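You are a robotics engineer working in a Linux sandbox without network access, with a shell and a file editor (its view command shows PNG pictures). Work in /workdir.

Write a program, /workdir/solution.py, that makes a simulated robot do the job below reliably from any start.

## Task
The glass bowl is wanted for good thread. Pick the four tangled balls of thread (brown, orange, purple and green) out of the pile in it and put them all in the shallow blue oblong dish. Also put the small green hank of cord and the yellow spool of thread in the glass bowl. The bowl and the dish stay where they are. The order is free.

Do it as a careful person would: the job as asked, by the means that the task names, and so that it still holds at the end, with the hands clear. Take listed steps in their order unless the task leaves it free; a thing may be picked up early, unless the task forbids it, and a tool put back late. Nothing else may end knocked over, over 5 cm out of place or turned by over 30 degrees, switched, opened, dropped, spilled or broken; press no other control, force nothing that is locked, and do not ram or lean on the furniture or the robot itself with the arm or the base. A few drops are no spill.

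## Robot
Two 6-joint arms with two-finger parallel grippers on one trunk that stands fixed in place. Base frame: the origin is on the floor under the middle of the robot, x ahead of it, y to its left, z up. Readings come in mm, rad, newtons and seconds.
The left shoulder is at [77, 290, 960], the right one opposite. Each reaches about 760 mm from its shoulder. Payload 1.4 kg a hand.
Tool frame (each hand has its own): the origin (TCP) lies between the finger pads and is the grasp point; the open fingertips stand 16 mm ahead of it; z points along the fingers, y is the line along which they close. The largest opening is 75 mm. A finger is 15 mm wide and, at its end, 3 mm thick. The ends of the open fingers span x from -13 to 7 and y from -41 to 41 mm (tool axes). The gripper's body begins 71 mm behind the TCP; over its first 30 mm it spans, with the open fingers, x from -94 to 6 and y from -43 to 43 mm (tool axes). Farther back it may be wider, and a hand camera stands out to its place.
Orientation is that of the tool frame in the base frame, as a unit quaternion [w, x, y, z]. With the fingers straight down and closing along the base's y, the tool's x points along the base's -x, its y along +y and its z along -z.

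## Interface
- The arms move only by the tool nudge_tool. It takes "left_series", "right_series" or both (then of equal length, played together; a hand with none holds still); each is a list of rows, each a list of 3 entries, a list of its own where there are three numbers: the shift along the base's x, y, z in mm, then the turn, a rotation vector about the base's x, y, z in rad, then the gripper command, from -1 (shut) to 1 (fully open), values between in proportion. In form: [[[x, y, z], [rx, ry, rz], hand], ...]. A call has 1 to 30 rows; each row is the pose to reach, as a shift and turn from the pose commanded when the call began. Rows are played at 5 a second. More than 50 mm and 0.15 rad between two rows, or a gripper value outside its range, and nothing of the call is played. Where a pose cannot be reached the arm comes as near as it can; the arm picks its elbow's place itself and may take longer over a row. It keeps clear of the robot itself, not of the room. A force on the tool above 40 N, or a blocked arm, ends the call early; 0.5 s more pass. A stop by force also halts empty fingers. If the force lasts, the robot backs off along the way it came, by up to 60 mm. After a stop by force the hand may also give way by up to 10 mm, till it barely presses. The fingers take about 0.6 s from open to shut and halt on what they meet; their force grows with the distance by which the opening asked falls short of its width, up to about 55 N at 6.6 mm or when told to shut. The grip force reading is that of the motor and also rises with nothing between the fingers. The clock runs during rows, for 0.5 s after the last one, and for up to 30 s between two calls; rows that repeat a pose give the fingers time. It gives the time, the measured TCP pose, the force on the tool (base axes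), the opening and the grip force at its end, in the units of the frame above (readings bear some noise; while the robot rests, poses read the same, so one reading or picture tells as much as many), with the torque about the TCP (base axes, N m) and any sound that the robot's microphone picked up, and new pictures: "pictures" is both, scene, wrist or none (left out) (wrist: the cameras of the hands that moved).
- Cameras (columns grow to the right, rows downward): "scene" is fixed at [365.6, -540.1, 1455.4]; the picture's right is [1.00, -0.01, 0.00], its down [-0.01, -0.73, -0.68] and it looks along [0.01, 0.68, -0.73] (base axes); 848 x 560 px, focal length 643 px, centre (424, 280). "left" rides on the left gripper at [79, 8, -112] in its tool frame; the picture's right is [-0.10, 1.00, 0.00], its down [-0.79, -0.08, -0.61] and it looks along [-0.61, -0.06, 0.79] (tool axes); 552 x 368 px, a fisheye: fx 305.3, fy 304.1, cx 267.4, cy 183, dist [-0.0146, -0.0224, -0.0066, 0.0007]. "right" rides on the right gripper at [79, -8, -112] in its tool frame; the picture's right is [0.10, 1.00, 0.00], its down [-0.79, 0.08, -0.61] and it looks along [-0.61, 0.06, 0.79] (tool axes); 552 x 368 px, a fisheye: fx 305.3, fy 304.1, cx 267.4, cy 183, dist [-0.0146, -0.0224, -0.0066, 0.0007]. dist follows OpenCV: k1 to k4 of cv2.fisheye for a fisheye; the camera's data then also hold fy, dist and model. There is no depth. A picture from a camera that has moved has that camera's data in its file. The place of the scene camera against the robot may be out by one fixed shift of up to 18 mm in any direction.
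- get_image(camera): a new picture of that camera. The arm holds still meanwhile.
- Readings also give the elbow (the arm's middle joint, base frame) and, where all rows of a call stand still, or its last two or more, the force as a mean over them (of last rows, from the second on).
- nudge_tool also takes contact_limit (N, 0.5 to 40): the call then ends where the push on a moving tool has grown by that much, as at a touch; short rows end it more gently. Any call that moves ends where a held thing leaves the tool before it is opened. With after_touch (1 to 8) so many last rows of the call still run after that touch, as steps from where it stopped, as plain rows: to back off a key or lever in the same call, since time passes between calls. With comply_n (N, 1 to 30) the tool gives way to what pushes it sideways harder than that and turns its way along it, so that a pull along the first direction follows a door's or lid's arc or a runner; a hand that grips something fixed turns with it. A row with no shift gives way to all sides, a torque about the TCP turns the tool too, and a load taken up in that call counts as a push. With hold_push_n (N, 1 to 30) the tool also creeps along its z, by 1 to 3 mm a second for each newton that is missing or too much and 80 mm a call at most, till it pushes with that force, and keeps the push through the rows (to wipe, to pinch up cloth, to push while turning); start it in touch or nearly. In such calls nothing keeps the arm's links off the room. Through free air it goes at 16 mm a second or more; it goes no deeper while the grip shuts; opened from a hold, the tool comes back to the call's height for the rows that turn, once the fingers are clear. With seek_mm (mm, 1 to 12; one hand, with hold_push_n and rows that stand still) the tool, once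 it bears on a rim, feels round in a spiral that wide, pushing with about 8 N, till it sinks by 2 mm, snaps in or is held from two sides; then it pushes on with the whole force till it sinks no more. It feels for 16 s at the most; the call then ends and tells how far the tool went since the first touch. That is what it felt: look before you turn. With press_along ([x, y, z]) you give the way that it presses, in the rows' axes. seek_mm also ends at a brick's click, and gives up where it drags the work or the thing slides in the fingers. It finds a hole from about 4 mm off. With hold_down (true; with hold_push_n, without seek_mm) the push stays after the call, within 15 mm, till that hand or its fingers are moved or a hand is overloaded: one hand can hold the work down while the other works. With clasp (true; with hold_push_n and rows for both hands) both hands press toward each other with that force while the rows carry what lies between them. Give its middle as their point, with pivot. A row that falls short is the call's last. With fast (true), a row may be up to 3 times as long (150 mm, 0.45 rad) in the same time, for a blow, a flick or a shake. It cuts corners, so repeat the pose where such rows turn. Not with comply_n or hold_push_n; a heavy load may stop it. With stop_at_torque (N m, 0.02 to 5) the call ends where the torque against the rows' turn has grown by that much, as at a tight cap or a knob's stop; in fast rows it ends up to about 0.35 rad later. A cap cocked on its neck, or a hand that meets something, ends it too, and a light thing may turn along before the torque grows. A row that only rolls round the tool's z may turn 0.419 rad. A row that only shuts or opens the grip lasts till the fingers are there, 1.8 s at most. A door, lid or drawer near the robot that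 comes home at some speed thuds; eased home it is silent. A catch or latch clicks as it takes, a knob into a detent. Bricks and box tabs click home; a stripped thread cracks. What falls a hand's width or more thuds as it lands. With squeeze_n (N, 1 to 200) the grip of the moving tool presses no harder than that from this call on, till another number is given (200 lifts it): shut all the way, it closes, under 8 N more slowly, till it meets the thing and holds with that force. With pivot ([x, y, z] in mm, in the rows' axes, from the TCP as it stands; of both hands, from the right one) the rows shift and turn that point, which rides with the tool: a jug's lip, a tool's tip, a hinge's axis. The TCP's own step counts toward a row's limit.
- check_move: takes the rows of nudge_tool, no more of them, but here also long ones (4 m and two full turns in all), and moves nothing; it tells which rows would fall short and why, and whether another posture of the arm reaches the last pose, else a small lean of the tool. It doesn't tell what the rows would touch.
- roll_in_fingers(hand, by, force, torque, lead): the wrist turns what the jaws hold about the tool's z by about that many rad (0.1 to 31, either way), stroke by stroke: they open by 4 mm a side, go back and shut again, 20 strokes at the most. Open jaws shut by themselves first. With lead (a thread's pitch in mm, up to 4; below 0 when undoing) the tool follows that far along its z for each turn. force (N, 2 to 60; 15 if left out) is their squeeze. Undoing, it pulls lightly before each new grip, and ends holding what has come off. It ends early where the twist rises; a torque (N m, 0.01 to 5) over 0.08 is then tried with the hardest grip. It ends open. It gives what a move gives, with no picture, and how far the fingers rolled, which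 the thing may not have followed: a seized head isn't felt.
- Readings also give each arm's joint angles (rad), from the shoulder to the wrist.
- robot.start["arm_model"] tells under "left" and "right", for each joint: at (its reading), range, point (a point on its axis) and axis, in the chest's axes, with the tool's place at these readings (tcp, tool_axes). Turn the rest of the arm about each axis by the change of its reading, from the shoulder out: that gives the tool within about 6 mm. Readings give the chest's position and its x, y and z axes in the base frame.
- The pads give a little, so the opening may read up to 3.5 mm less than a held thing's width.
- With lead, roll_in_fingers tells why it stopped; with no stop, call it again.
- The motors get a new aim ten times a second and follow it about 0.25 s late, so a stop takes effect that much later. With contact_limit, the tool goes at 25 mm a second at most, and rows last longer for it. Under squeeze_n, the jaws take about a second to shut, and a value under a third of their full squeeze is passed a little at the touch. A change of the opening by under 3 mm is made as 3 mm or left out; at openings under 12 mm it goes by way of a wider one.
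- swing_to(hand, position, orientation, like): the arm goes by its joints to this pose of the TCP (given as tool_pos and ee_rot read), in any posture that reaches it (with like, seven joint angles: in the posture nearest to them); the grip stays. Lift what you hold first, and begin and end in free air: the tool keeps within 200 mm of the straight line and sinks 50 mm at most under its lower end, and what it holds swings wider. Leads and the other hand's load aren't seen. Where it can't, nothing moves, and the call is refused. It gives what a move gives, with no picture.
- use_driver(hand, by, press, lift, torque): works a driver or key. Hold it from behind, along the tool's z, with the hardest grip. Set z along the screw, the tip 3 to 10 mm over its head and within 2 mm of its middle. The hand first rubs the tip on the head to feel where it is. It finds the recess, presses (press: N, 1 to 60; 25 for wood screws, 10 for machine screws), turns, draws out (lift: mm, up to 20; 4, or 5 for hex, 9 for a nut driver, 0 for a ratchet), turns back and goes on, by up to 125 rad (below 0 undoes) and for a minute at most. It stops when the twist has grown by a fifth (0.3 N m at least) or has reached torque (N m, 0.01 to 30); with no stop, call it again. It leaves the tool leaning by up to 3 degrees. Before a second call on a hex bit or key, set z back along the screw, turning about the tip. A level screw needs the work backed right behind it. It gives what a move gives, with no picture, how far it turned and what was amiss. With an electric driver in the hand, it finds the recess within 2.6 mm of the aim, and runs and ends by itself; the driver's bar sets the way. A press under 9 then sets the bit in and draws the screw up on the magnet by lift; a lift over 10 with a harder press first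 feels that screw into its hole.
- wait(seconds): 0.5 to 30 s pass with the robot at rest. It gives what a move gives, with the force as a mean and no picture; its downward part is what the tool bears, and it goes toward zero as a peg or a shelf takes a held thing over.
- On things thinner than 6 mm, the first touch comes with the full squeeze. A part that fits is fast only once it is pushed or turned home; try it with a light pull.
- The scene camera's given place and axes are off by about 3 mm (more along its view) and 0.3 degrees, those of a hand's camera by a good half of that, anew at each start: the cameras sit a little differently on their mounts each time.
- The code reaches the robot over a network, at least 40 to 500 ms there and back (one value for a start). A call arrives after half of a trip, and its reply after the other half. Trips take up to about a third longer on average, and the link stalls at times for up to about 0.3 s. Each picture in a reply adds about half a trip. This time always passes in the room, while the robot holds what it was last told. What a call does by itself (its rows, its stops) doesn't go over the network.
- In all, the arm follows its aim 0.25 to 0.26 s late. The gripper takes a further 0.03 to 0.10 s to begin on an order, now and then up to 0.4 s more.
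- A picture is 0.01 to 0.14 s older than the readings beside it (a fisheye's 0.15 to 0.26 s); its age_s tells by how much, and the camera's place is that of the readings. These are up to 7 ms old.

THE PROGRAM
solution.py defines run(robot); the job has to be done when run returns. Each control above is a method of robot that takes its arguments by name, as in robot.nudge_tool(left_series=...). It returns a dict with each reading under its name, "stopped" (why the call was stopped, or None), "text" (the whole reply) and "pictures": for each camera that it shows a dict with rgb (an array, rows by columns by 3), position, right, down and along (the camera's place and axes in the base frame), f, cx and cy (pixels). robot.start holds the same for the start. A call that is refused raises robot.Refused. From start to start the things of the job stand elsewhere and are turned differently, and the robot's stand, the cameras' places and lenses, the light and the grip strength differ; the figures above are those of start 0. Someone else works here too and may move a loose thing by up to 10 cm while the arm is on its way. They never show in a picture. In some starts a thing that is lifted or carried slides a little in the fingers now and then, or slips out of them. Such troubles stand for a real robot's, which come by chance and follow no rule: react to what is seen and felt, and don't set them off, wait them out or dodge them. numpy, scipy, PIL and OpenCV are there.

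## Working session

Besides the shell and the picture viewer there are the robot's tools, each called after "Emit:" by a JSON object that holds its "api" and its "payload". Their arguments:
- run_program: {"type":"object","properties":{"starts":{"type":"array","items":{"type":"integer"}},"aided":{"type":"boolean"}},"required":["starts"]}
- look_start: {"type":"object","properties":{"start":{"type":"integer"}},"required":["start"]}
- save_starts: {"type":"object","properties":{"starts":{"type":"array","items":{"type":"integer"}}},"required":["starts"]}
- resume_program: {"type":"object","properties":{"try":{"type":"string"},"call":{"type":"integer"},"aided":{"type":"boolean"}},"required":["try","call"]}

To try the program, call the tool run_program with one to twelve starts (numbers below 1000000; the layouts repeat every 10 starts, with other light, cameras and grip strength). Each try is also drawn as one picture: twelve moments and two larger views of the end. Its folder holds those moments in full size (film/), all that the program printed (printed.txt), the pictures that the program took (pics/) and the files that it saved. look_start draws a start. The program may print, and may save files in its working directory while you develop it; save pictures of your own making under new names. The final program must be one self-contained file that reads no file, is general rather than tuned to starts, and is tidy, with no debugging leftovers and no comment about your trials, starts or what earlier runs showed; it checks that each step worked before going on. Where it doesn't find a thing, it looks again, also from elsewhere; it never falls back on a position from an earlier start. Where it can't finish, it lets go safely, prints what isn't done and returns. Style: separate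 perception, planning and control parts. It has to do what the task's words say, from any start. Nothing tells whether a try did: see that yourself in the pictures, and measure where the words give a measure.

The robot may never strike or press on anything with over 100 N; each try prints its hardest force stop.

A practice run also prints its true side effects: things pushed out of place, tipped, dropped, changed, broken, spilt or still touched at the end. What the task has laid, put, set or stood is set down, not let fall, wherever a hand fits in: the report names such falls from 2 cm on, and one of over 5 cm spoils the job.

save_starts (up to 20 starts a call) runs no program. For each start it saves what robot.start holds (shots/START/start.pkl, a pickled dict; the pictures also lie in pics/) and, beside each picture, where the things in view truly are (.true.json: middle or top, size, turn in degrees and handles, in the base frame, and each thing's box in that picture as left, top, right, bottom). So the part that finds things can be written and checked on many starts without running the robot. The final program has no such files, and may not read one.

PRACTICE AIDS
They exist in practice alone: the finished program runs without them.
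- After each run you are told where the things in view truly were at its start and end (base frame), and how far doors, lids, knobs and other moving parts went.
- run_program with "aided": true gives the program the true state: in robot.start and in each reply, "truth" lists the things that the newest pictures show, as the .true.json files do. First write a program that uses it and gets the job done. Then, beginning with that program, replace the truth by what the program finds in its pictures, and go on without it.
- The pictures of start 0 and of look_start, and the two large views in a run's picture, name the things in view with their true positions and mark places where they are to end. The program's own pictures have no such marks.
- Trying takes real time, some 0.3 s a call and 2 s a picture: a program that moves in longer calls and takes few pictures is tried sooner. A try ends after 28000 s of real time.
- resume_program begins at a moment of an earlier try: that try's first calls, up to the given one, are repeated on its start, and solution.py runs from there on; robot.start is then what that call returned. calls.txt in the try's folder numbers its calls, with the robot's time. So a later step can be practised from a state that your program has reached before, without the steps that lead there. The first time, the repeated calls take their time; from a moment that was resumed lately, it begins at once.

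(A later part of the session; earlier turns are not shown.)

View /workdir/dev/w.png

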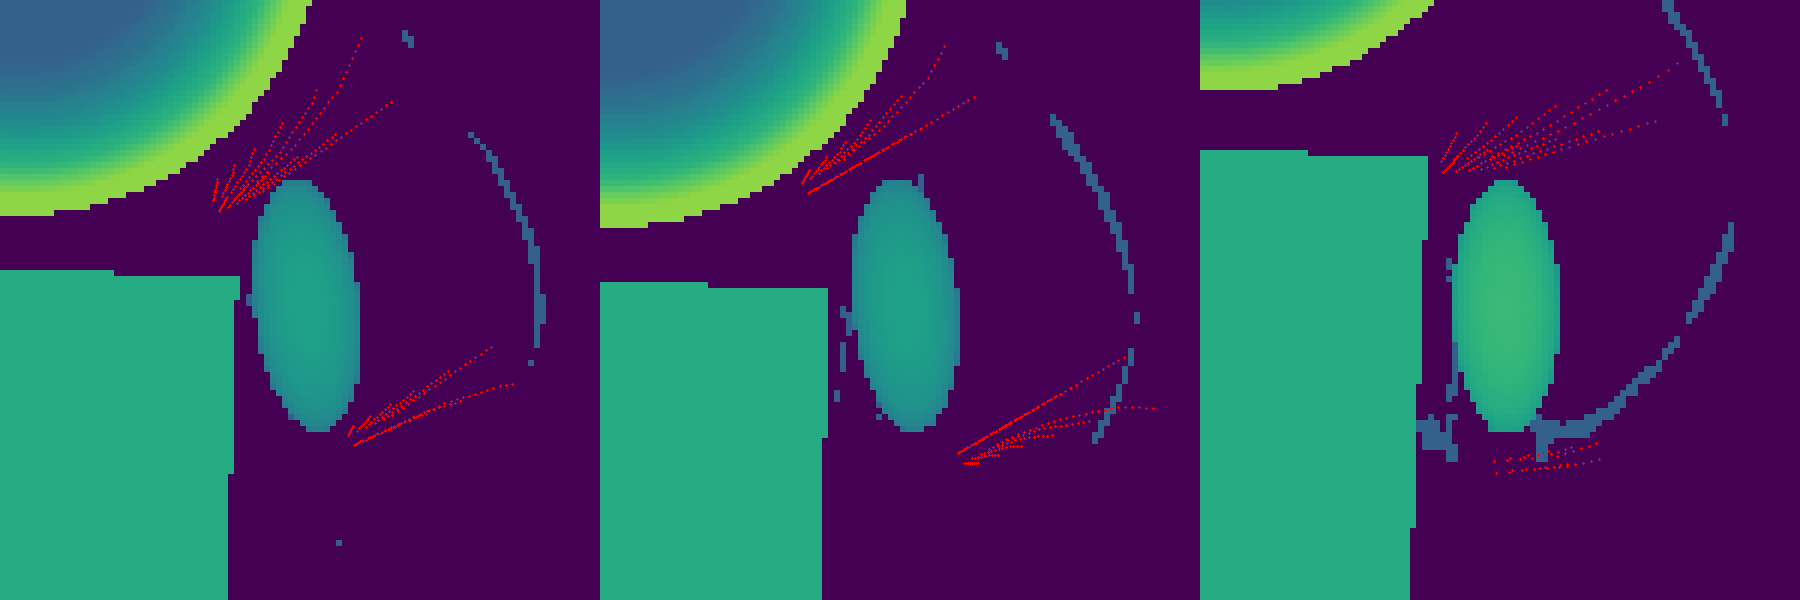

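```bash
cd /workdir && ls src dev runs && wc -l src/*.py && cat dev/build.sh
```

```text
dev:
build.sh
c34.pkl
c37.pkl
c_bowl.png
c_hank.png
c_spool.png
cache.pkl
cache2.pkl
cam.py
crops.py
kin.py
lib.py
list.py
m0.png
m4.png
m8.png
miss.py
mkcache2.py
o13.txt
pics.py
rec.py
src_slide
survey_main.py
t1.py
t10.py
t11.py
t12.py
t13.py
t14.py
t15.py
t16.py
t17.py
t18.py
t19.py
t2.py
t20.py
t21.py
t22.py
t23.py
t24.py
t25.py
t26.py
t27.py
t28.py
t29.py
t3.py
t30.py
t31.py
t32.py
t33.py
t34.py
t35.py
t36.py
t4.py
t5.py
t6.py
t7.py
t8.py
t9.py
trace.py
w.png
w1.png
worlds.pkl

runs:
002_start0
003_start2
004_start4
005_start10
005_start11
005_start12
005_start13
005_start14
005_start5
005_start6
005_start7
005_start8
005_start9
006_start2
007_start3
007_start4
007_start5
008_start20
008_start21
008_start22
008_start24
008_start26
008_start27
008_start28
008_start29
009_start30
009_start31
009_start34
009_start37
009_start39
010_start37

src:
a_head.py
b_view.py
c_colour.py
c_things.py
d_plan.py
e_control.py
f_job.py
  187 src/a_head.py
  356 src/b_view.py
   46 src/c_colour.py
  499 src/c_things.py
  194 src/d_plan.py
  144 src/e_control.py
  305 src/f_job.py
 1731 total
#!/bin/bash
cd /workdir; cat src/*.py > solution.py
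if [ "$1" = trace ]; then cat dev/trace.py >> solution.py; fi
python -m py_compile solution.py && echo built $1
```

```bash
cd /workdir && cat src/f_job.py
```

```text
# ----------------------------------------------------------------------------------------------------------------------
# The job
# ----------------------------------------------------------------------------------------------------------------------

# For each arm, the looks that cover its half of the desk: x and y of the place, distance, and the hand's roll.
SURVEY = {"right": ((490, -150, 290, 0.0), (510, -10, 270, -1.2), (510, -100, 260, 0.9)),
          "left": ((490, 190, 290, 0.0), (530, 150, 270, 1.05), (510, 100, 260, -1.05))}
SHUT_ON_NOTHING = 7.0  # an opening under this holds none of the things
CRAMPED = 22.0  # a grip that costs more than this is likely to bump into something
MOST_TRIES, MOST_SURVEYS_IN_A_ROW, MOST_ROUNDS = 12, 4, 80


@dataclass
class Load:
    """A thing in a hand: the grip that took it, its pose in the tool's frame, and where it could not be set down."""
    grip: Step
    hold: Pose
    blocked: list = field(default_factory=list)
    setbacks: int = 0


class Job:
    def __init__(self, robot):
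        self.link = Link(robot)
        self.arms = {side: Arm(self.link, side) for side in SIDES}
        self.world = World()
        self.arms_out = set(self.arms.values())
        self.load = None
        self.surveys_in_a_row = 0  # since a hand last went for something
        self.unsure = True  # of where things are

    @property
    def desk_height(self):
        return USUAL_DESK_HEIGHT if self.world.map is None else self.world.map.height

    # Moving and looking

    def park(self, arm):
        if arm in self.arms_out:
            arm.rise_to(self.desk_height + FREE_AIR)
            place = np.array([230.0, np.copysign(310.0, arm.kinematics.base[1]), 1000.0])
            arm.move(Pose(place, arm.kinematics.tool_axes(0.0, 0.05, 0.0, 0.0)), stride=35.0, opening=WIDEST_OPENING)
            self.arms_out.remove(arm)

    def park_all(self, but=None):
        for arm in self.arms.values():
            if arm is not but:
                self.park(arm)

    def travel(self, arm, goal, opening=WIDEST_OPENING):
        """Take an empty hand through free air to a pose there, with the other arm out of the way."""
        self.park_all(but=arm)
        self.arms_out.add(arm)
        arm.rise_to(self.desk_height + FREE_AIR)
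        arm.move(goal, stride=30.0, opening=opening)

    def hand_view(self, arm):
        view = View(self.link.picture(arm.side), arm.reading)
        view.block_gripper(arm.reading, arm.opening, 4)
        view.correct(arm.error.at(arm.reading))
        return view

    def register(self, arm, view):
        """Find a hand's picture in the map of the desk, and learn from that where the hand truly is."""
        if self.world.map.register(view, pose_spread(6, 1.5) if len(arm.error.angles) else pose_spread(12, 3.5)):
            arm.error.learn(view.tool, view.error)

    def look(self, arm):
        view = self.hand_view(arm)
        self.register(arm, view)
        return view

    def scene_view(self):
        view = View(self.link.picture("scene"))
        if self.world.map is not None:
            view.correct(self.world.map.scene.error)
        for arm in self.arms.values():
            shoulder, elbow, wrist = arm.limbs
            for ends in ((shoulder, elbow), (elbow, wrist), (wrist, arm.pose.to_base(CAMERA_IN_TOOL))):
                view.block_link(*ends, 45.0)
            view.block_gripper(arm.pose, arm.opening, 4)
        return view

    def survey(self):
        """Look the desk over with all cameras, from other places if it is done again, and find everything anew."""
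        self.park_all()
        scene = self.scene_view()
        vary = np.sin(np.array([4.0, 4.6, 0.8, 2.2]) * self.surveys_in_a_row) * [35, 45, 20, 0.3]
        self.surveys_in_a_row += 1
        looks = []
        for side, arm in self.arms.items():
            for x, y, distance, roll in SURVEY[side] + vary:
                self.travel(arm, viewing_pose(arm, np.array([x, y, self.desk_height]), distance, roll))
                looks.append((arm, self.hand_view(arm) if self.world.map is None else self.look(arm)))
        views = self.build_map(scene, looks) if self.world.map is None else [view for _, view in looks]
        self.world.locate_all([scene] + views)
        self.unsure = False

    def build_map(self, scene, looks):
        """Map the print on the desk from the first pictures; give those of the hands that found their place in it."""
        desk, placed = DeskMap(scene, USUAL_DESK_HEIGHT), []
        for _ in range(2):
            new = [(arm, view) for arm, view in looks
                   if (arm, view) not in placed and desk.register(view, pose_spread(12, 3.5))]
            placed += new
            if new:
                desk.extend([view for _, view in placed])
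        if len({arm for arm, _ in placed}) < len(self.arms):
            raise Setback("the print on the desk was not recognised")
        self.world.map = desk
        for arm, view in placed:
            arm.error.learn(view.tool, view.error)
        return [view for _, view in placed]

    # Deciding

    def next_grip(self):
        """The grip to make next: on the balls, top down, before anything else goes into the bowl; None if there is none."""
        world = self.world
        if None in (world.bowl.pose, world.dish.pose, world.laptop.pose):
            return None
        waiting = [thing for thing in world.loose
                   if thing.pose is not None and not world.is_home(thing) and len(thing.tried) < MOST_TRIES]
        on_top = [thing for thing in waiting if not any(world.lies_on(other, thing) for other in waiting)]
        ball_missing = any(ball.pose is None for ball in world.balls) and self.surveys_in_a_row < 2
        for group in (world.balls,) if ball_missing else (world.balls, [world.hank], [world.spool]):
            grips = [plan_grip(world, arm, thing) for thing in group if thing in on_top for arm in self.arms.values()]
            grips = [replace(grip, cost=grip.cost - 2 * (grip.arm in self.arms_out)) for grip in grips if grip]
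            if cheapest(grips):
                return cheapest(grips)
        return None

    # Picking up and setting down

    def pick_up(self, grip):
        world, arm, thing = self.world, grip.arm, grip.thing
        self.surveys_in_a_row = 0
        self.travel(arm, backed_off(grip.tool, self.desk_height), grip.opening)
        if not world.look_closer(thing, self.look(arm)):
            thing.tried.append(grip.tool.axes)
            raise Setback(f"the {thing.name} is not where it was")
        grip = plan_grip(world, arm, thing, stay=True) or grip
        cramped = grip.cost > CRAMPED and world.lies_on_desk(thing) and len(thing.tried) % 3 < 2
        drag = plan_drag(world, arm, thing) if cramped else None
        if drag is not None:
            self.drag(*drag)
            return
        self.close_on(grip)
        if not SHUT_ON_NOTHING < arm.opening < 2 * thing.radius + 9:
            arm.set_fingers(grip.opening)
            raise Setback(f"the fingers did not get a proper grip on the {thing.name}")
        hold = arm.pose.relate(thing.pose)
        self.load = Load(grip, Pose(hold.place * [1, 0, 1], hold.axes))

    def close_on(self, grip):
        """From free air, come down over a thing, aim again from a close picture, and shut the fingers on it."""
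        arm, thing = grip.arm, grip.thing
        thing.tried.append(grip.tool.axes)
        arm.move(grip.tool.at_height(arm.pose.place[2] - 10), grip.tool.shifted(25 * UP), stride=15.0, opening=grip.opening)
        aimed_at = thing.pose.place
        if not thing.follow(self.look(arm)) or length(thing.pose.place - aimed_at) > 11:
            raise Setback(f"the {thing.name} is not under the fingers")
        shift, across = thing.pose.place - aimed_at, unit(grip.tool.axes[:, 1] * [1, 1, 0])
        shift = (shift + across * (across @ shift)) / 2  # one picture tells more across its view than along it
        thing.pose.place = aimed_at + shift
        grip.tool = grip.tool.shifted(shift)
        arm.come_down_to(grip.tool)
        arm.set_fingers(0.0, thing.squeeze)

    def drag(self, pinch, shift):
        """Drag a thing along the desk; the next survey shows where it has got to."""
        self.close_on(pinch)
        pinch.arm.move(pinch.arm.pose.shifted(shift + 3 * UP), stride=6.0)
        pinch.arm.set_fingers(pinch.opening)
        self.unsure = True

    def set_down(self):
        world, load = self.world, self.load
        arm, thing = load.grip.arm, load.grip.thing
        home = world.home_of(thing)
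        release = self.carry_home()
        for _ in range(3):
            views = [self.look(arm), self.scene_view()]
            load.hold = thing.in_fingers(views[0], load.hold) or load.hold
            if home.follow(views):
                break
            world.find_again(home, views)
            release = self.carry_home()
        else:
            raise Setback(f"the {home.name} is not where it was")
        world.follow_neighbours(thing, release.tool.place, views[0])
        release = self.plan_release()
        load.blocked.append(release.tool.carry(load.hold).place)  # it counts only if this try fails
        arm.move(release.tool.at_height(max(arm.pose.place[2], release.tool.place[2] + 16)),
                 release.tool.shifted(16 * UP), stride=12.0)
        self.let_go(release)
        arm.rise_to(self.desk_height + FREE_AIR - 30)
        arm.move(backed_off(release.tool, self.desk_height))
        view = self.look(arm)
        if thing.follow(view) and world.is_home(thing):
            return
        if thing.in_fingers(view, load.hold):
            arm.set_fingers(0.0, thing.squeeze)
            self.load = load
        raise Setback(f"the {thing.name} is not where it was set down")

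    def plan_release(self):
        grip, hold = self.load.grip, self.load.hold
        width = max(grip.arm.opening, np.ptp(hold.to_base(grip.thing.surface)[:, 1]))
        opening = min(width + 13 + 6 * self.load.setbacks, WIDEST_OPENING)
        release = plan_release(self.world, grip.arm, grip.thing, hold, opening, self.load.blocked)
        if release is None:
            raise Setback(f"there is no way to set the {grip.thing.name} down")
        return release

    def carry(self, release):
        arm = release.arm
        height = carrying_height(self.world, arm, release.thing, self.load.hold, arm.pose, release.tool)
        height = max(height, release.tool.place[2] + 25)
        arm.rise_to(height)
        self.check_hold()
        arm.move(release.tool.at_height(height), stride=18.0)
        self.check_hold()

    def check_hold(self):
        if self.load.grip.arm.opening < SHUT_ON_NOTHING:
            raise Setback(f"the {self.load.grip.thing.name} has slipped out")

    def carry_home(self):
        release = self.plan_release()
        self.carry(release)
        return release

    def let_go(self, release):
        release.arm.come_down_to(release.tool, 8.0 + 3 * self.load.setbacks)
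        self.check_hold()
        release.thing.pose = release.arm.pose.carry(self.load.hold)
        release.arm.set_fingers(release.opening)
        self.load = None

    def put_back(self):
        """Set what the hand holds down where it was picked up, or failing that straight under the hand."""
        grip = self.load.grip
        try:
            self.carry(grip)
            grip.arm.move(grip.tool.shifted(16 * UP), stride=12.0)
            self.let_go(grip)
        except Setback as setback:
            print(f"Could not put the {grip.thing.name} back: {setback}")
            grip.arm.set_fingers(grip.opening)
            self.load = None
        self.unsure = True

    # The whole

    def recover(self, setback):
        print(f"Setback: {setback}")
        if self.load is not None and self.load.grip.arm.opening < SHUT_ON_NOTHING:
            self.load = None
        if self.load is None:
            self.unsure = True
        else:
            self.load.setbacks += 1

    def undone(self):
        return [thing for thing in self.world.loose if not self.world.is_home(thing)]

    def advance(self):
        """Take the next step. Tells whether there may be more to do."""
        if self.load is not None:
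            self.set_down() if self.load.setbacks < 3 else self.put_back()
            return True
        grip = None if self.unsure else self.next_grip()
        if grip is not None:
            self.pick_up(grip)
        elif self.surveys_in_a_row == 0 or (self.undone() or self.unsure) and self.surveys_in_a_row < MOST_SURVEYS_IN_A_ROW:
            self.survey()
        else:
            return False
        return True

    def run(self):
        for _ in range(MOST_ROUNDS):
            try:
                if not self.advance():
                    break
            except Setback as setback:
                self.recover(setback)
        if self.load is not None:
            self.put_back()
        try:
            self.park_all()
        except Setback as setback:
            print(f"Not done: the hands are not parked, {setback}")
        for thing in self.undone():
            print(f"Not done: the {thing.name} " + ("was not found" if thing.pose is None
                                                    else f"is not in the {self.world.home_of(thing).name}"))
        if not self.undone():
            print("Done: the four balls are in the dish; the hank and the spool are in the bowl.")


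def run(robot):
    Job(robot).run()
```

```bash
cd /workdir && cat src/d_plan.py
```

```text
# ----------------------------------------------------------------------------------------------------------------------
# Planning
# ----------------------------------------------------------------------------------------------------------------------

YAWS = np.radians(np.arange(0, 360, 10))
LEANS = np.radians(spread(45, 7.5))  # about the line along which the fingers close
SLOPES = np.radians(spread(18, 6))  # of that line
HAND_ATTITUDES = (turn_about("z", YAWS)[:, None, None] @ turn_about("x", SLOPES)[:, None] @ turn_about("y", LEANS)
                  @ Kinematics.POINTING_DOWN).reshape(len(YAWS), -1, 3, 3)
BULK = np.vstack([BODY_CORNERS, CAMERA_IN_TOOL + grid([-10, 20], [-22, 22], [-22, 6])])
FINGER_LEVELS = (np.array([16.0, 11.0]), np.array([5.0, -1, -8, -15, -22, -29, -36, -44, -53]))  # tips, the rest
PAD_MIDDLE = -3.0  # along the tool's x
FREE_AIR = 120.0  # with its tool this high over the desk, an empty hand clears everything on it
GIVE = 3.0  # a soft arm that comes down this much too far does no harm


class Terrain:
    """A height map. The hands come straight down on it and leave straight up, so only their lowest poses need checks."""
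    MARGINS = np.array([0.0, 1.5, 3.0, 4.5, 6.0, 9.0, 13.5])

    def __init__(self, world, heights):
        self.plan, self.desk_height = world.plan, world.map.height
        discs = [np.uint8(length(Plan.around((0, 0), margin, self.plan.step).xy) <= margin + 0.1) for margin in self.MARGINS]
        self.widened = np.dstack([cv2.dilate(np.float32(np.maximum(heights, 0)), disc) for disc in discs])

    def clearance(self, points):
        """The least distance of each set of points from the terrain, up to the widest margin; below 0 inside it."""
        above = np.float32(points[..., 2:]) - self.plan.read(self.widened, points)
        beside = np.hypot(np.float32(self.MARGINS[1:] - 0.75), np.maximum(above[..., 1:], 0)).min(-1)
        return np.minimum(np.minimum(beside, above[..., 0]), self.MARGINS[-1]).min(-1)

    def lift(self, points):
        """How far points must be raised to pass over the terrain, give or take the widest margin."""
        return (self.plan.read(self.widened, points)[..., -1] - points[..., 2]).max()


def crowding(clearance):
    """A cost that is slight from about 8 mm of clearance on, and high at a touch."""
    return 10 * np.exp(-np.maximum(clearance, 0) / 3) - np.minimum(clearance, 0)


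def hand_points(opening):
    return np.vstack([finger_points(opening, np.concatenate(FINGER_LEVELS), 3).reshape(-1, 3), BULK])


def hand_crowding(terrain, tools, openings):
    """The crowding of the hand at each of the tool poses, with its fingers at each of the openings in turn."""
    tips, rest = (np.vstack([finger_points(opening, levels, 3).reshape(-1, 3) for opening in openings])
                  for levels in FINGER_LEVELS)
    tools = tools.shifted(GIVE * UP)
    return (sum(crowding(terrain.clearance(tools.to_base(points))) for points in (tips, rest, BULK))
            + crowding(tools.to_base(tips)[..., 2].min(-1) - terrain.desk_height))


def posture_cost(arm, tools):
    """A cost that is least for a hand that points down and is well within reach."""
    leeway = arm.leeway(tools)
    tilt, slope = np.arccos(np.clip(-tools.axes[..., 2, 2], -1, 1)), np.arcsin(tools.axes[..., 2, 1])
    return np.where(leeway > 4, 10 * np.exp(-np.maximum(leeway, 0) / 10), np.inf) + (tilt / 0.5) ** 2 + (slope / 0.25) ** 2


def attitude_costs(arm, place):
    return posture_cost(arm, Pose(np.broadcast_to(place, HAND_ATTITUDES.shape[:2] + (3,)), HAND_ATTITUDES))


def turning_cost(arm, axes):
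    return 0.5 * length(turn_vector(axes @ arm.pose.axes.T))


def shortlist(costs, per_yaw):
    """The cheapest attitudes of each yaw, as an index into HAND_ATTITUDES."""
    yaws, others = np.repeat(np.arange(len(costs)), per_yaw), np.argsort(costs, 1)[:, :per_yaw].ravel()
    good = costs[yaws, others] < costs.min() + 12
    return yaws[good], others[good]


@dataclass
class Step:
    """A pose in which an arm grips a thing or lets it go, with the opening for going there or away."""
    cost: float
    arm: "Arm"
    thing: Loose
    tool: Pose
    opening: float


def cheapest(steps):
    return min((step for step in steps if step is not None and np.isfinite(step.cost)), key=lambda step: step.cost, default=None)


def plan_grip(world, arm, thing, stay=False):
    """The best grip on a thing from which the same arm can also set it down; with stay, near the hand's attitude."""
    home = world.home_of(thing)
    at_home = attitude_costs(arm, home.pose.place + (home.FLOOR + thing.depth(thing.pose.axes)) * UP)
    dislike = ((at_home.min(0) if thing.fussiness else at_home.min()) + stay * turning_cost(arm, HAND_ATTITUDES)
               + thing.fussiness * (HAND_ATTITUDES[..., 1] @ thing.pose.axes[:, 2]) ** 2)
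    return plan_pinch(world, arm, thing, world.heights(without=thing), dislike, 1.0)


def plan_drag(world, arm, thing):
    """A rough pinch on a thing and a shift along the desk that take it away from what hems it in.

    None if no shift gives it much more room.
    """
    plan, heights = world.plan, world.heights(without=thing)
    room = plan.step * ndimage.distance_transform_edt(heights < world.map.height + 12)
    shifts = np.vstack([np.zeros(3), rings([16, 23, 30], [0, 0, 0], 16)])
    outlines = thing.pose.to_base(thing.surface) + shifts[:, None]
    gains = (np.minimum(plan.read(room, outlines).min(1), 28) - 0.2 * length(shifts) - 0.1 * shifts[:, 0]
             - 40 * np.mean(plan.read(world.clutter, outlines) > 0, 1))
    if gains.max() < gains[0] + 7:
        return None
    shift = shifts[gains.argmax()]
    swept = np.max([plan.read(heights, plan.xy + share * shift[:2]) for share in np.linspace(0, 1, 6)], 0)
    pinch = plan_pinch(world, arm, thing, swept, turning_cost(arm, HAND_ATTITUDES), 0.4)
    return pinch and (pinch, shift)


def plan_pinch(world, arm, thing, heights, dislike, care):
    """The best pose with the fingers about a thing, given a cost of each attitude and a weight on centring them."""
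    for axes in thing.tried:
        dislike = dislike + 4 * np.exp(-(length(turn_vector(HAND_ATTITUDES @ axes.T)) / 0.4) ** 2)
    levels = thing.grip_levels()
    chosen = shortlist(dislike + attitude_costs(arm, thing.pose.place + levels[0] * thing.pose.axes[:, 2]), round(5 / care))
    if len(chosen[0]) == 0:
        return None
    which, level, depth, aside = grid(np.arange(len(chosen[0])), levels, [-3, 1, 4, 7, 10], spread(3 / care, 3 / care)).T
    axes = HAND_ATTITUDES[chosen][which.astype(int)]
    in_tool = np.column_stack([np.full(len(axes), PAD_MIDDLE), aside, depth])
    tools = Pose(thing.pose.place + level[:, None] * thing.pose.axes[:, 2] - np.einsum("nij,nj->ni", axes, in_tool), axes)
    widths = 5 * np.round(np.ptp(axes[..., 1] @ thing.pose.axes @ thing.surface.T, axis=1) / 5)
    higher_tip = (FINGERTIP - depth) * axes[:, 2, 2] + widths / 2 * np.abs(axes[:, 2, 1])  # over the place of the grip
    costs = (dislike[chosen][which.astype(int)] + posture_cost(arm, tools) + (np.maximum(higher_tip + 3, 0) / 2) ** 2
             + care * (((level - levels[0]) / 4) ** 2 + (depth / 4) ** 2 + (care * aside / 5) ** 2))
    others, itself = Terrain(world, heights), Terrain(world, thing.top(world.plan))
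    steps = []
    for width in np.unique(widths):
        some = tools[widths == width]
        for opening in np.unique(np.minimum(width + np.array([12, 20, 30]), WIDEST_OPENING)):
            total = (costs[widths == width] + hand_crowding(others, some, [opening, (opening + width) / 2 - 3, width - 6])
                     + 0.6 * crowding(itself.clearance(some.to_base(hand_points(opening)))))
            steps.append(Step(total.min(), arm, thing, some[total.argmin()], opening))
    return cheapest(steps)


def plan_release(world, arm, thing, hold, opening, blocked):
    """The best pose in which to set a thing down in its home; hold is its pose in the tool's frame.

    It keeps away from the blocked places, where the thing has met something that the pictures did not show.
    """
    home = world.home_of(thing)
    spots = home.spots()
    middle = spots.mean(0) + thing.radius * UP
    costs = attitude_costs(arm, middle) + thing.unrest(HAND_ATTITUDES @ hold.axes) + turning_cost(arm, HAND_ATTITUDES)
    chosen = shortlist(costs, 3)
    if len(chosen[0]) == 0:
        return None
    which, spot = grid(np.arange(len(chosen[0])), np.arange(len(spots))).astype(int).T
    axes = HAND_ATTITUDES[chosen][which]
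    own_axes = axes @ hold.axes
    resting = Pose(spots[spot] + (thing.depth(own_axes) + 1.0)[:, None] * UP, own_axes)
    tools = Pose(resting.place - axes @ hold.place, axes)
    terrain = Terrain(world, world.heights(without=thing))
    outline = resting.shifted(6 * UP).to_base(thing.surface[::3] if len(thing.surface) > 60 else thing.surface)
    total = (posture_cost(arm, tools) + thing.unrest(own_axes) + turning_cost(arm, axes) + home.waste(resting)
             + hand_crowding(terrain, tools, [opening]) + 2 * crowding(terrain.clearance(outline)))
    for place in blocked:
        total += 12 * np.exp(-(length((resting.place - place)[:, :2]) / 14) ** 2)
    return cheapest([Step(total.min(), arm, thing, tools[total.argmin()], opening)])


def carrying_height(world, arm, thing, hold, start, goal):
    """The height of the tool at which the hand and what it holds clear everything between two poses."""
    way = arm.kinematics.pose(arm.way(arm.as_read(start), arm.as_read(goal), 8.0))
    way = way.corrected(arm.error.at(arm.reading))
    way.place[:, 2] = 0
    points = np.vstack([hand_points(arm.opening), hold.to_base(thing.surface)])
    return Terrain(world, world.heights(without=thing)).lift(way.to_base(points)) + 18


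def viewing_pose(arm, place, distance, roll):
    """A tool pose from which the hand's camera sees a place at this distance, a little over the fingertips."""
    kinematics = arm.kinematics
    axes = kinematics.tool_axes(kinematics.heading_to(place), np.radians(np.arange(0, 50, 2.5)), 0.0, roll)
    tools = Pose(place - axes @ (CAMERA_IN_TOOL + distance * np.array([-np.sin(0.36), 0, np.cos(0.36)])), axes)
    tools.place[:, 2] = np.maximum(tools.place[:, 2], place[2] + FREE_AIR)
    return tools[np.argmax(np.minimum(arm.leeway(tools), 20))]


def backed_off(tool, desk_height):
    """The pose in free air from which the hand points at the place where it is in the given pose."""
    return tool.shifted(tool.axes[:, 2] * (desk_height + FREE_AIR - tool.place[2]) / tool.axes[2, 2])
```

```bash
cd /workdir && cat src/e_control.py && cat dev/trace.py
```

```text
# ----------------------------------------------------------------------------------------------------------------------
# Control
# ----------------------------------------------------------------------------------------------------------------------

class Setback(Exception):
    """A step did not work; the job looks again and decides what to do next."""


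class Link:
    """The robot, with its newest readings."""

    def __init__(self, robot):
        self.robot = robot
        self.readings = dict(robot.start)

    def call(self, control, **arguments):
        try:
            reply = getattr(self.robot, control)(**arguments)
        except self.robot.Refused as refusal:
            raise Setback(f"{control} was refused: {refusal}") from refusal
        self.readings.update(reply)
        return reply

    def picture(self, camera):
        return self.call("get_image", camera=camera)["pictures"][camera]


class Arm:
    """One arm. Its moves take poses as they truly are; it turns them into readings and makes up for its friction."""
    FRICTION_LAG = np.radians([0.18, 0.68, 0.28, 0.16, 0.14, 0.12])  # a joint comes to rest this far behind its command
    MOST_ROWS = 30

    def __init__(self, link, side):
        self.link, self.side = link, side
        self.kinematics = Kinematics(link.robot.start, side)
        self.error = HandError(self.kinematics)
        self.lead = np.zeros(6)  # of the commanded angles over the read ones
        self.grip_command = 1.0

    @property
    def reading(self):
        w, x, y, z = self.link.readings[f"{self.side}_ee_rot"]
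        return Pose(np.array(self.link.readings[f"{self.side}_tool_pos"], float),
                    Rotation.from_quat([x, y, z, w]).as_matrix())

    @property
    def pose(self):
        return self.reading.corrected(self.error.at(self.reading))

    @property
    def opening(self):
        return self.link.readings[f"{self.side}_opening"]

    @property
    def limbs(self):
        """The true places of the shoulder, the elbow and the wrist."""
        return np.array([[*self.kinematics.base, self.kinematics.shoulder[1]], self.link.readings[f"{self.side}_elbow"],
                         self.pose.to_base(self.kinematics.wrist_in_tool)])

    def as_read(self, poses):
        """What the readings would be at true poses; for a stack of them, with the error of a typical one."""
        typical = poses
        if poses.place.ndim > 1:
            middle = poses.place.reshape(-1, 3).mean(0)
            typical = Pose(middle, self.kinematics.tool_axes(self.kinematics.heading_to(middle), 0.45, 0.0, 0.0))
        error = self.error.at(typical.corrected(-self.error.at(typical)))
        return Pose(poses.place - error[:3], turn(-error[3:]) @ poses.axes)

    def leeway(self, poses):
        return self.kinematics.leeway(self.as_read(poses))

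    def way(self, start, goal, stride):
        """Angles, row by row, between two read poses: on a straight line if the arm can, else at the line's height."""
        kinematics = self.kinematics
        first, last = kinematics.solve(start)[0], kinematics.solve(goal)[0]
        count = int(np.ceil(max(length(goal.place - start.place) / stride, np.abs(last - first)[3:].sum() / 0.11, 1)))
        shares = np.linspace(0, 1, count + 1)[1:, None]
        swept = kinematics.pose(first + shares * (last - first))
        line = Pose(start.place + shares * (goal.place - start.place), swept.axes)
        if kinematics.leeway(line).min() < min(8.0, kinematics.leeway(start), kinematics.leeway(goal)) - 1:
            line.place[:, :2] = swept.place[:, :2]
        return kinematics.solve(line)[0]

    def move(self, *goals, stride=25.0, opening=None):
        """Go through true poses and come to rest at the last. Raises a Setback if the arm is stopped on the way."""
        if opening is not None:
            self.grip_command = 2 * opening / WIDEST_OPENING - 1
        poses = [self.reading] + [self.as_read(goal) for goal in goals]
        path = np.vstack([self.way(start, goal, stride) for start, goal in zip(poses, poses[1:])])
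        before_last = path[-2] if len(path) > 1 else self.kinematics.solve(self.reading)[0]
        path = np.vstack([path[:-1], 0.3 * before_last + 0.7 * path[-1], path[-1], path[-1], path[-1]])
        while len(path):
            path = path[self._play(path):]

    def rise_to(self, height):
        for _ in range(2):
            if self.pose.place[2] < height - 8:
                self.move(self.pose.at_height(height), stride=15.0)

    def come_down_to(self, goal, tolerance=8.0):
        """From a little over a pose, get in line with it and sink to it."""
        for _ in range(2):
            if length((self.pose.place - goal.place)[:2]) > 2.5:
                self.move(goal.at_height(max(self.pose.place[2] - 5, goal.place[2] + 10)), stride=8.0)
        self.move(goal, stride=7.0)
        if 2.5 < self.pose.place[2] - goal.place[2] < 8:  # held up by friction; any more, and something is in the way
            self.move(goal, stride=7.0)
        if length(self.pose.place - goal.place) > tolerance:
            raise Setback(f"the {self.side} hand did not get to its place")

    def _play(self, path):
        """Play as many rows of the path as one call takes, and tell how many those were."""
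        before = self.kinematics.solve(self.reading)[0]
        origin = last = self.kinematics.pose(before + self.lead)
        commanded, lead, rows, played = before + self.lead, self.lead, [], 0
        for angles in path:
            lead = np.clip(lead + 6 * (angles - before), -self.FRICTION_LAG, self.FRICTION_LAG)
            aim = self.kinematics.pose(angles + lead)
            rotation = turn_vector(aim.axes @ last.axes.T)
            parts = int(max(length(aim.place - last.place) / 45, length(rotation) / 0.145)) + 1
            if len(rows) + parts > self.MOST_ROWS and rows:
                break
            for share in np.arange(1, parts + 1) / parts:
                shift = last.place + share * (aim.place - last.place) - origin.place
                rows.append([shift.tolist(), turn_vector(turn(share * rotation) @ last.axes @ origin.axes.T).tolist(),
                             self.grip_command])
            commanded, before, last, played = angles + lead, angles, aim, played + 1
        reply = self.link.call("nudge_tool", **{f"{self.side}_series": rows})
        if reply["stopped"]:
            self.lead = np.zeros(6)
            raise Setback(f"the {self.side} arm was stopped: {reply['stopped']}")
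        self.lead = np.clip(commanded - self.kinematics.solve(self.reading)[0], -self.FRICTION_LAG, self.FRICTION_LAG)
        return played

    def set_fingers(self, opening, squeeze=None):
        """Open or shut the fingers. The lead is taken out of the command first, or the hand would creep meanwhile."""
        angles = self.kinematics.solve(self.reading)[0]
        origin, here = self.kinematics.pose(angles + self.lead), self.kinematics.pose(angles)
        at_rest = [(here.place - origin.place).tolist(), turn_vector(here.axes @ origin.axes.T).tolist()]
        before, self.grip_command, self.lead = self.grip_command, 2 * opening / WIDEST_OPENING - 1, np.zeros(6)
        rows = [at_rest + [before]] + 3 * [at_rest + [self.grip_command]]
        self.link.call("nudge_tool", **{f"{self.side}_series": rows}, **({} if squeeze is None else {"squeeze_n": squeeze}))


# ---- development tracing (not part of the final program) ----
import pickle as _pickle, time as _time, traceback as _tb
np.set_printoptions(precision=1, suppress=True, linewidth=200)
_LOG = open("trace.txt", "w")
_J = {}
def _say(*a):
    j = _J.get("job"); t = j.link.readings["t"] if j else 0
    print("%6.1f #%d" % (t, _J.get("n", 0)), *a, file=_LOG, flush=True)
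def _wrap(cls, name, after=None, before=None):
    f = getattr(cls, name)
    def g(*a, **k):
        b = before(*a, **k) if before else None
        r = f(*a, **k)
        if after: after(r, b, *a, **k)
        return r
    setattr(cls, name, g)
def _truth(thing):
    j = _J["job"]; T = _J.get("truth")
    if not T or thing.pose is None: return ""
    n = {"hank": "cord hank", "spool": "thread spool", "dish": "washing tablet dish", "bowl": "glass bowl", "laptop": "laptop"}.get(thing.name, "thread tangle")
    c = [np.array(t["centre"]) for t in T if t["name"] == n]
    if not c: return ""
    off = _J.get("off", 0); e = min((thing.pose.place - off - x for x in c), key=length)
    return "err%s" % e
def _called(r, b, link, control, **k):
    _J["n"] = _J.get("n", 0) + 1
    if r.get("truth"): _J["truth"] = r["truth"]
    if r.get("stopped"): _say("STOPPED", r["stopped"])
    if r.get("sound") or "thud" in r.get("text", ""): _say("SOUND", r.get("sound"), [l for l in r["text"].splitlines() if "thud" in l])
_wrap(Link, "call", _called)
_wrap(Job, "__init__", lambda r, b, j, robot: _J.update(job=j))
def _located(r, b, w, views):
    T = _J.get("truth")
    if T and w.bowl.pose is not None and "off" not in _J:
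        c = [t["centre"] for t in T if t["name"] == "glass bowl"]
        if c: _J["off"] = np.append(w.bowl.pose.place[:2] - c[0][:2], w.map.height - 742)
    _say("survey: desk %.1f marks %d views %d cpu %.1f" % (w.map.height, len(w.map.points), len(views), _time.process_time() - b), "off", _J.get("off"))
    for t in [w.bowl, w.dish, w.laptop] + w.loose:
        _say("   ", t.name, None if t.pose is None else (t.pose.place, t.pose.axes[:, 2] if t in (w.hank, w.spool) else "", "%.2f" % t.support(views, t.pose) if t is not w.bowl else "", _truth(t)))
_wrap(World, "locate_all", _located, lambda *a: _time.process_time())
def _step(s):
    if s is None: return "none"
    a, _ = s.arm.kinematics.solve(s.arm.as_read(s.tool))
    return "%s %s cost %.1f op %.0f at %s tilt %.0f slope %.0f roll %.0f lee %.0f" % (s.thing.name, s.arm.side, s.cost, s.opening, s.tool.place, np.degrees(np.arccos(-s.tool.axes[2, 2])), np.degrees(np.arcsin(s.tool.axes[2, 1])), np.degrees(a[5]), s.arm.leeway(s.tool))
_pg, _pr = plan_grip, plan_release
def plan_grip(w, arm, thing, stay=False):
    s = _pg(w, arm, thing, stay)
    if stay: _say("GRIP", _step(s), "in tool", None if s is None else s.tool.to_own(thing.pose.place))
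    return s
_pd = plan_drag
def plan_drag(w, arm, thing):
    s = _pd(w, arm, thing); _say("DRAG", s and (_step(s[0]), s[1])); return s
def plan_release(*a):
    s = _pr(*a); _say("release", _step(s)); return s
_wrap(Loose, "follow", lambda r, b, t, v: _say("  follow", t.name, r, t.pose.place - b, "%.2f/%.2f" % t.agreement(v, t.pose), _truth(t)), lambda t, v: t.pose.place)
for _c in (Slab, Bowl):
    _wrap(_c, "follow", lambda r, b, t, v: _say("  follow", t.name, r, t.pose.place - b, _truth(t)), lambda t, v: t.pose.place)
_wrap(Loose, "in_fingers", lambda r, b, t, v, h: _say("  hold", t.name, h.place, "->", r and (r.place, "turn", np.degrees(turn_vector(r.axes @ h.axes.T)), "%.2f/%.2f" % t.agreement(v, v.tool.corrected(v.error).carry(r)))))
def _reg(r, b, m, v, d):
    if _J["job"].world.map is not None: _say("  register", r, v.error[:3] - b[:3], np.degrees(v.error[3:] - b[3:]))
_wrap(DeskMap, "register", _reg, lambda m, v, d: v.error.copy())
def _moved(r, b, a, *g, **k):
    e = a.pose.place - g[-1].place
    if k.get("stride", 25) < 16 or length(e) > 8: _say("  move", a.side, "z%.0f" % (g[-1].place[2] - _J["job"].desk_height), "miss", e, "turn %.1f" % np.degrees(length(turn_vector(a.pose.axes @ g[-1].axes.T))), "F", np.array(a.link.readings[a.side + "_force"]), "op", a.opening)
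_wrap(Arm, "move", _moved)
_wrap(Arm, "set_fingers", lambda r, b, a, o, *x, **k: _say("  fingers", o, "->", a.opening, "force", a.link.readings[a.side + "_gripper_force"], "shift", a.pose.place - b), lambda a, *x, **k: a.pose.place)
_wrap(Job, "recover", None, lambda j, s: _say("SETBACK", s))
_JL = open("joints.txt", "w")
_play0 = Arm._play
def _play(self, path):
    b = self.kinematics.solve(self.reading)[0]; l = self.lead.copy(); n = _play0(self, path)
    import json
    print(json.dumps([self.side, "move", b.tolist(), l.tolist(), path[:n].round(5).tolist(), self.kinematics.solve(self.reading)[0].tolist(), self.lead.tolist()]), file=_JL, flush=True)
    return n
Arm._play = _play
_sf0 = Arm.set_fingers
def _sf(self, *a):
    b = self.kinematics.solve(self.reading)[0]; l = self.lead.copy(); _sf0(self, *a)
    import json
    print(json.dumps([self.side, "fingers", b.tolist(), l.tolist(), [], self.kinematics.solve(self.reading)[0].tolist(), self.lead.tolist()]), file=_JL, flush=True)
Arm.set_fingers = _sf
```

Emit:
{"api": "resume_program", "payload": {"try": "009_start37", "call": 113, "aided": true}}

```text
start 37: the program ran to its end; ended at 629 s after 129 calls; force stops 0; side effects: none; picture: runs/011_start37/film.png
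truly, at the start (base frame, mm): thread tangle middle [571.0, 104.0, 798.0], turned -93.0 degrees; washing tablet dish middle [520.0, -89.0, 750.0], turned -90.0 degrees; thread tangle middle [570.0, 76.0, 767.0], turned -90.0 degrees; thread tangle middle [591.0, 112.0, 767.0], turned -90.0 degrees; thread tangle middle [549.0, 112.0, 767.0], turned -90.0 degrees; cord hank middle [661.0, 169.0, 753.0], turned -155.0 degrees; glass bowl middle [570.0, 100.0, 768.0], turned -90.0 degrees; thread spool middle [485.0, 230.0, 770.0], turned -28.0 degrees; mouse middle [547.0, -222.0, 759.0], turned -76.0 degrees; desk mat middle [612.0, -28.0, 741.0], turned -89.0 degrees
truly, at the end (base frame, mm): thread tangle middle [507.0, -59.0, 764.0], turned -67.0 degrees; washing tablet dish middle [520.0, -89.0, 750.0], turned -90.0 degrees; thread tangle middle [538.0, -36.0, 766.0], turned -122.0 degrees; thread tangle middle [544.0, -116.0, 764.0], turned -98.0 degrees; thread tangle middle [508.0, -136.0, 765.0], turned -58.0 degrees; cord hank middle [566.0, 80.0, 760.0], turned 138.0 degrees; glass bowl middle [570.0, 99.0, 768.0], turned -90.0 degrees; thread spool middle [587.0, 119.0, 777.0], turned -79.0 degrees; newspaper middle [420.0, -560.0, 896.0], its own corners [[612.0, -436.0, 896.0], [232.0, -429.0, 896.0], [228.0, -684.0, 897.0], [608.0, -691.0, 897.0]], 100% lying open; printer output tray middle [455.0, -421.0, 761.0], slid to 75.0 (shut 0.0, open 85.0); scanner lid middle [424.0, -574.0, 890.0], turned to -0.0 degrees (shut 0.0, open 70.0); sheet of paper middle [455.0, -570.0, 897.0], its own corners [[615.0, -484.0, 897.0], [320.0, -448.0, 897.0], [295.0, -656.0, 896.0], [589.0, -692.0, 896.0]], 100% lying open; mouse middle [547.0, -222.0, 759.0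], turned -76.0 degrees; ink tank printer middle [455.0, -620.0, 874.0], turned 180.0 degrees
truly, parts that move: printer output tray slides from 0 (shut) to 85 (open) mm: 75 at the start, 75 to 75 on the way, 75 at the end; laptop lid turns from 0 (shut) to 105 (open) degrees: -0 at the start, -0 to -0 on the way, -0 at the end; scanner lid turns from 0 (shut) to 70 (open) degrees: -0 at the start, -0 to -0 on the way, -0 at the end; stapler arm turns from 0 (shut) to 7 (open) degrees: -0 at the start, -0 to -0 on the way, -0 at the end; printer power key slides from 0 (shut) to 3 (open) mm: -0 at the start, -0 to -0 on the way, -0 at the end; printer copy key slides from 0 (shut) to 3 (open) mm: -0 at the start, -0 to -0 on the way, -0 at the end; print head slides from 0 (shut) to 180 (open) mm: 0 at the start, 0 to 0 on the way, 0 at the end
Setback: the left hand did not get to its place
Done: the four balls are in the dish; the hank and the spool are in the bowl.
```

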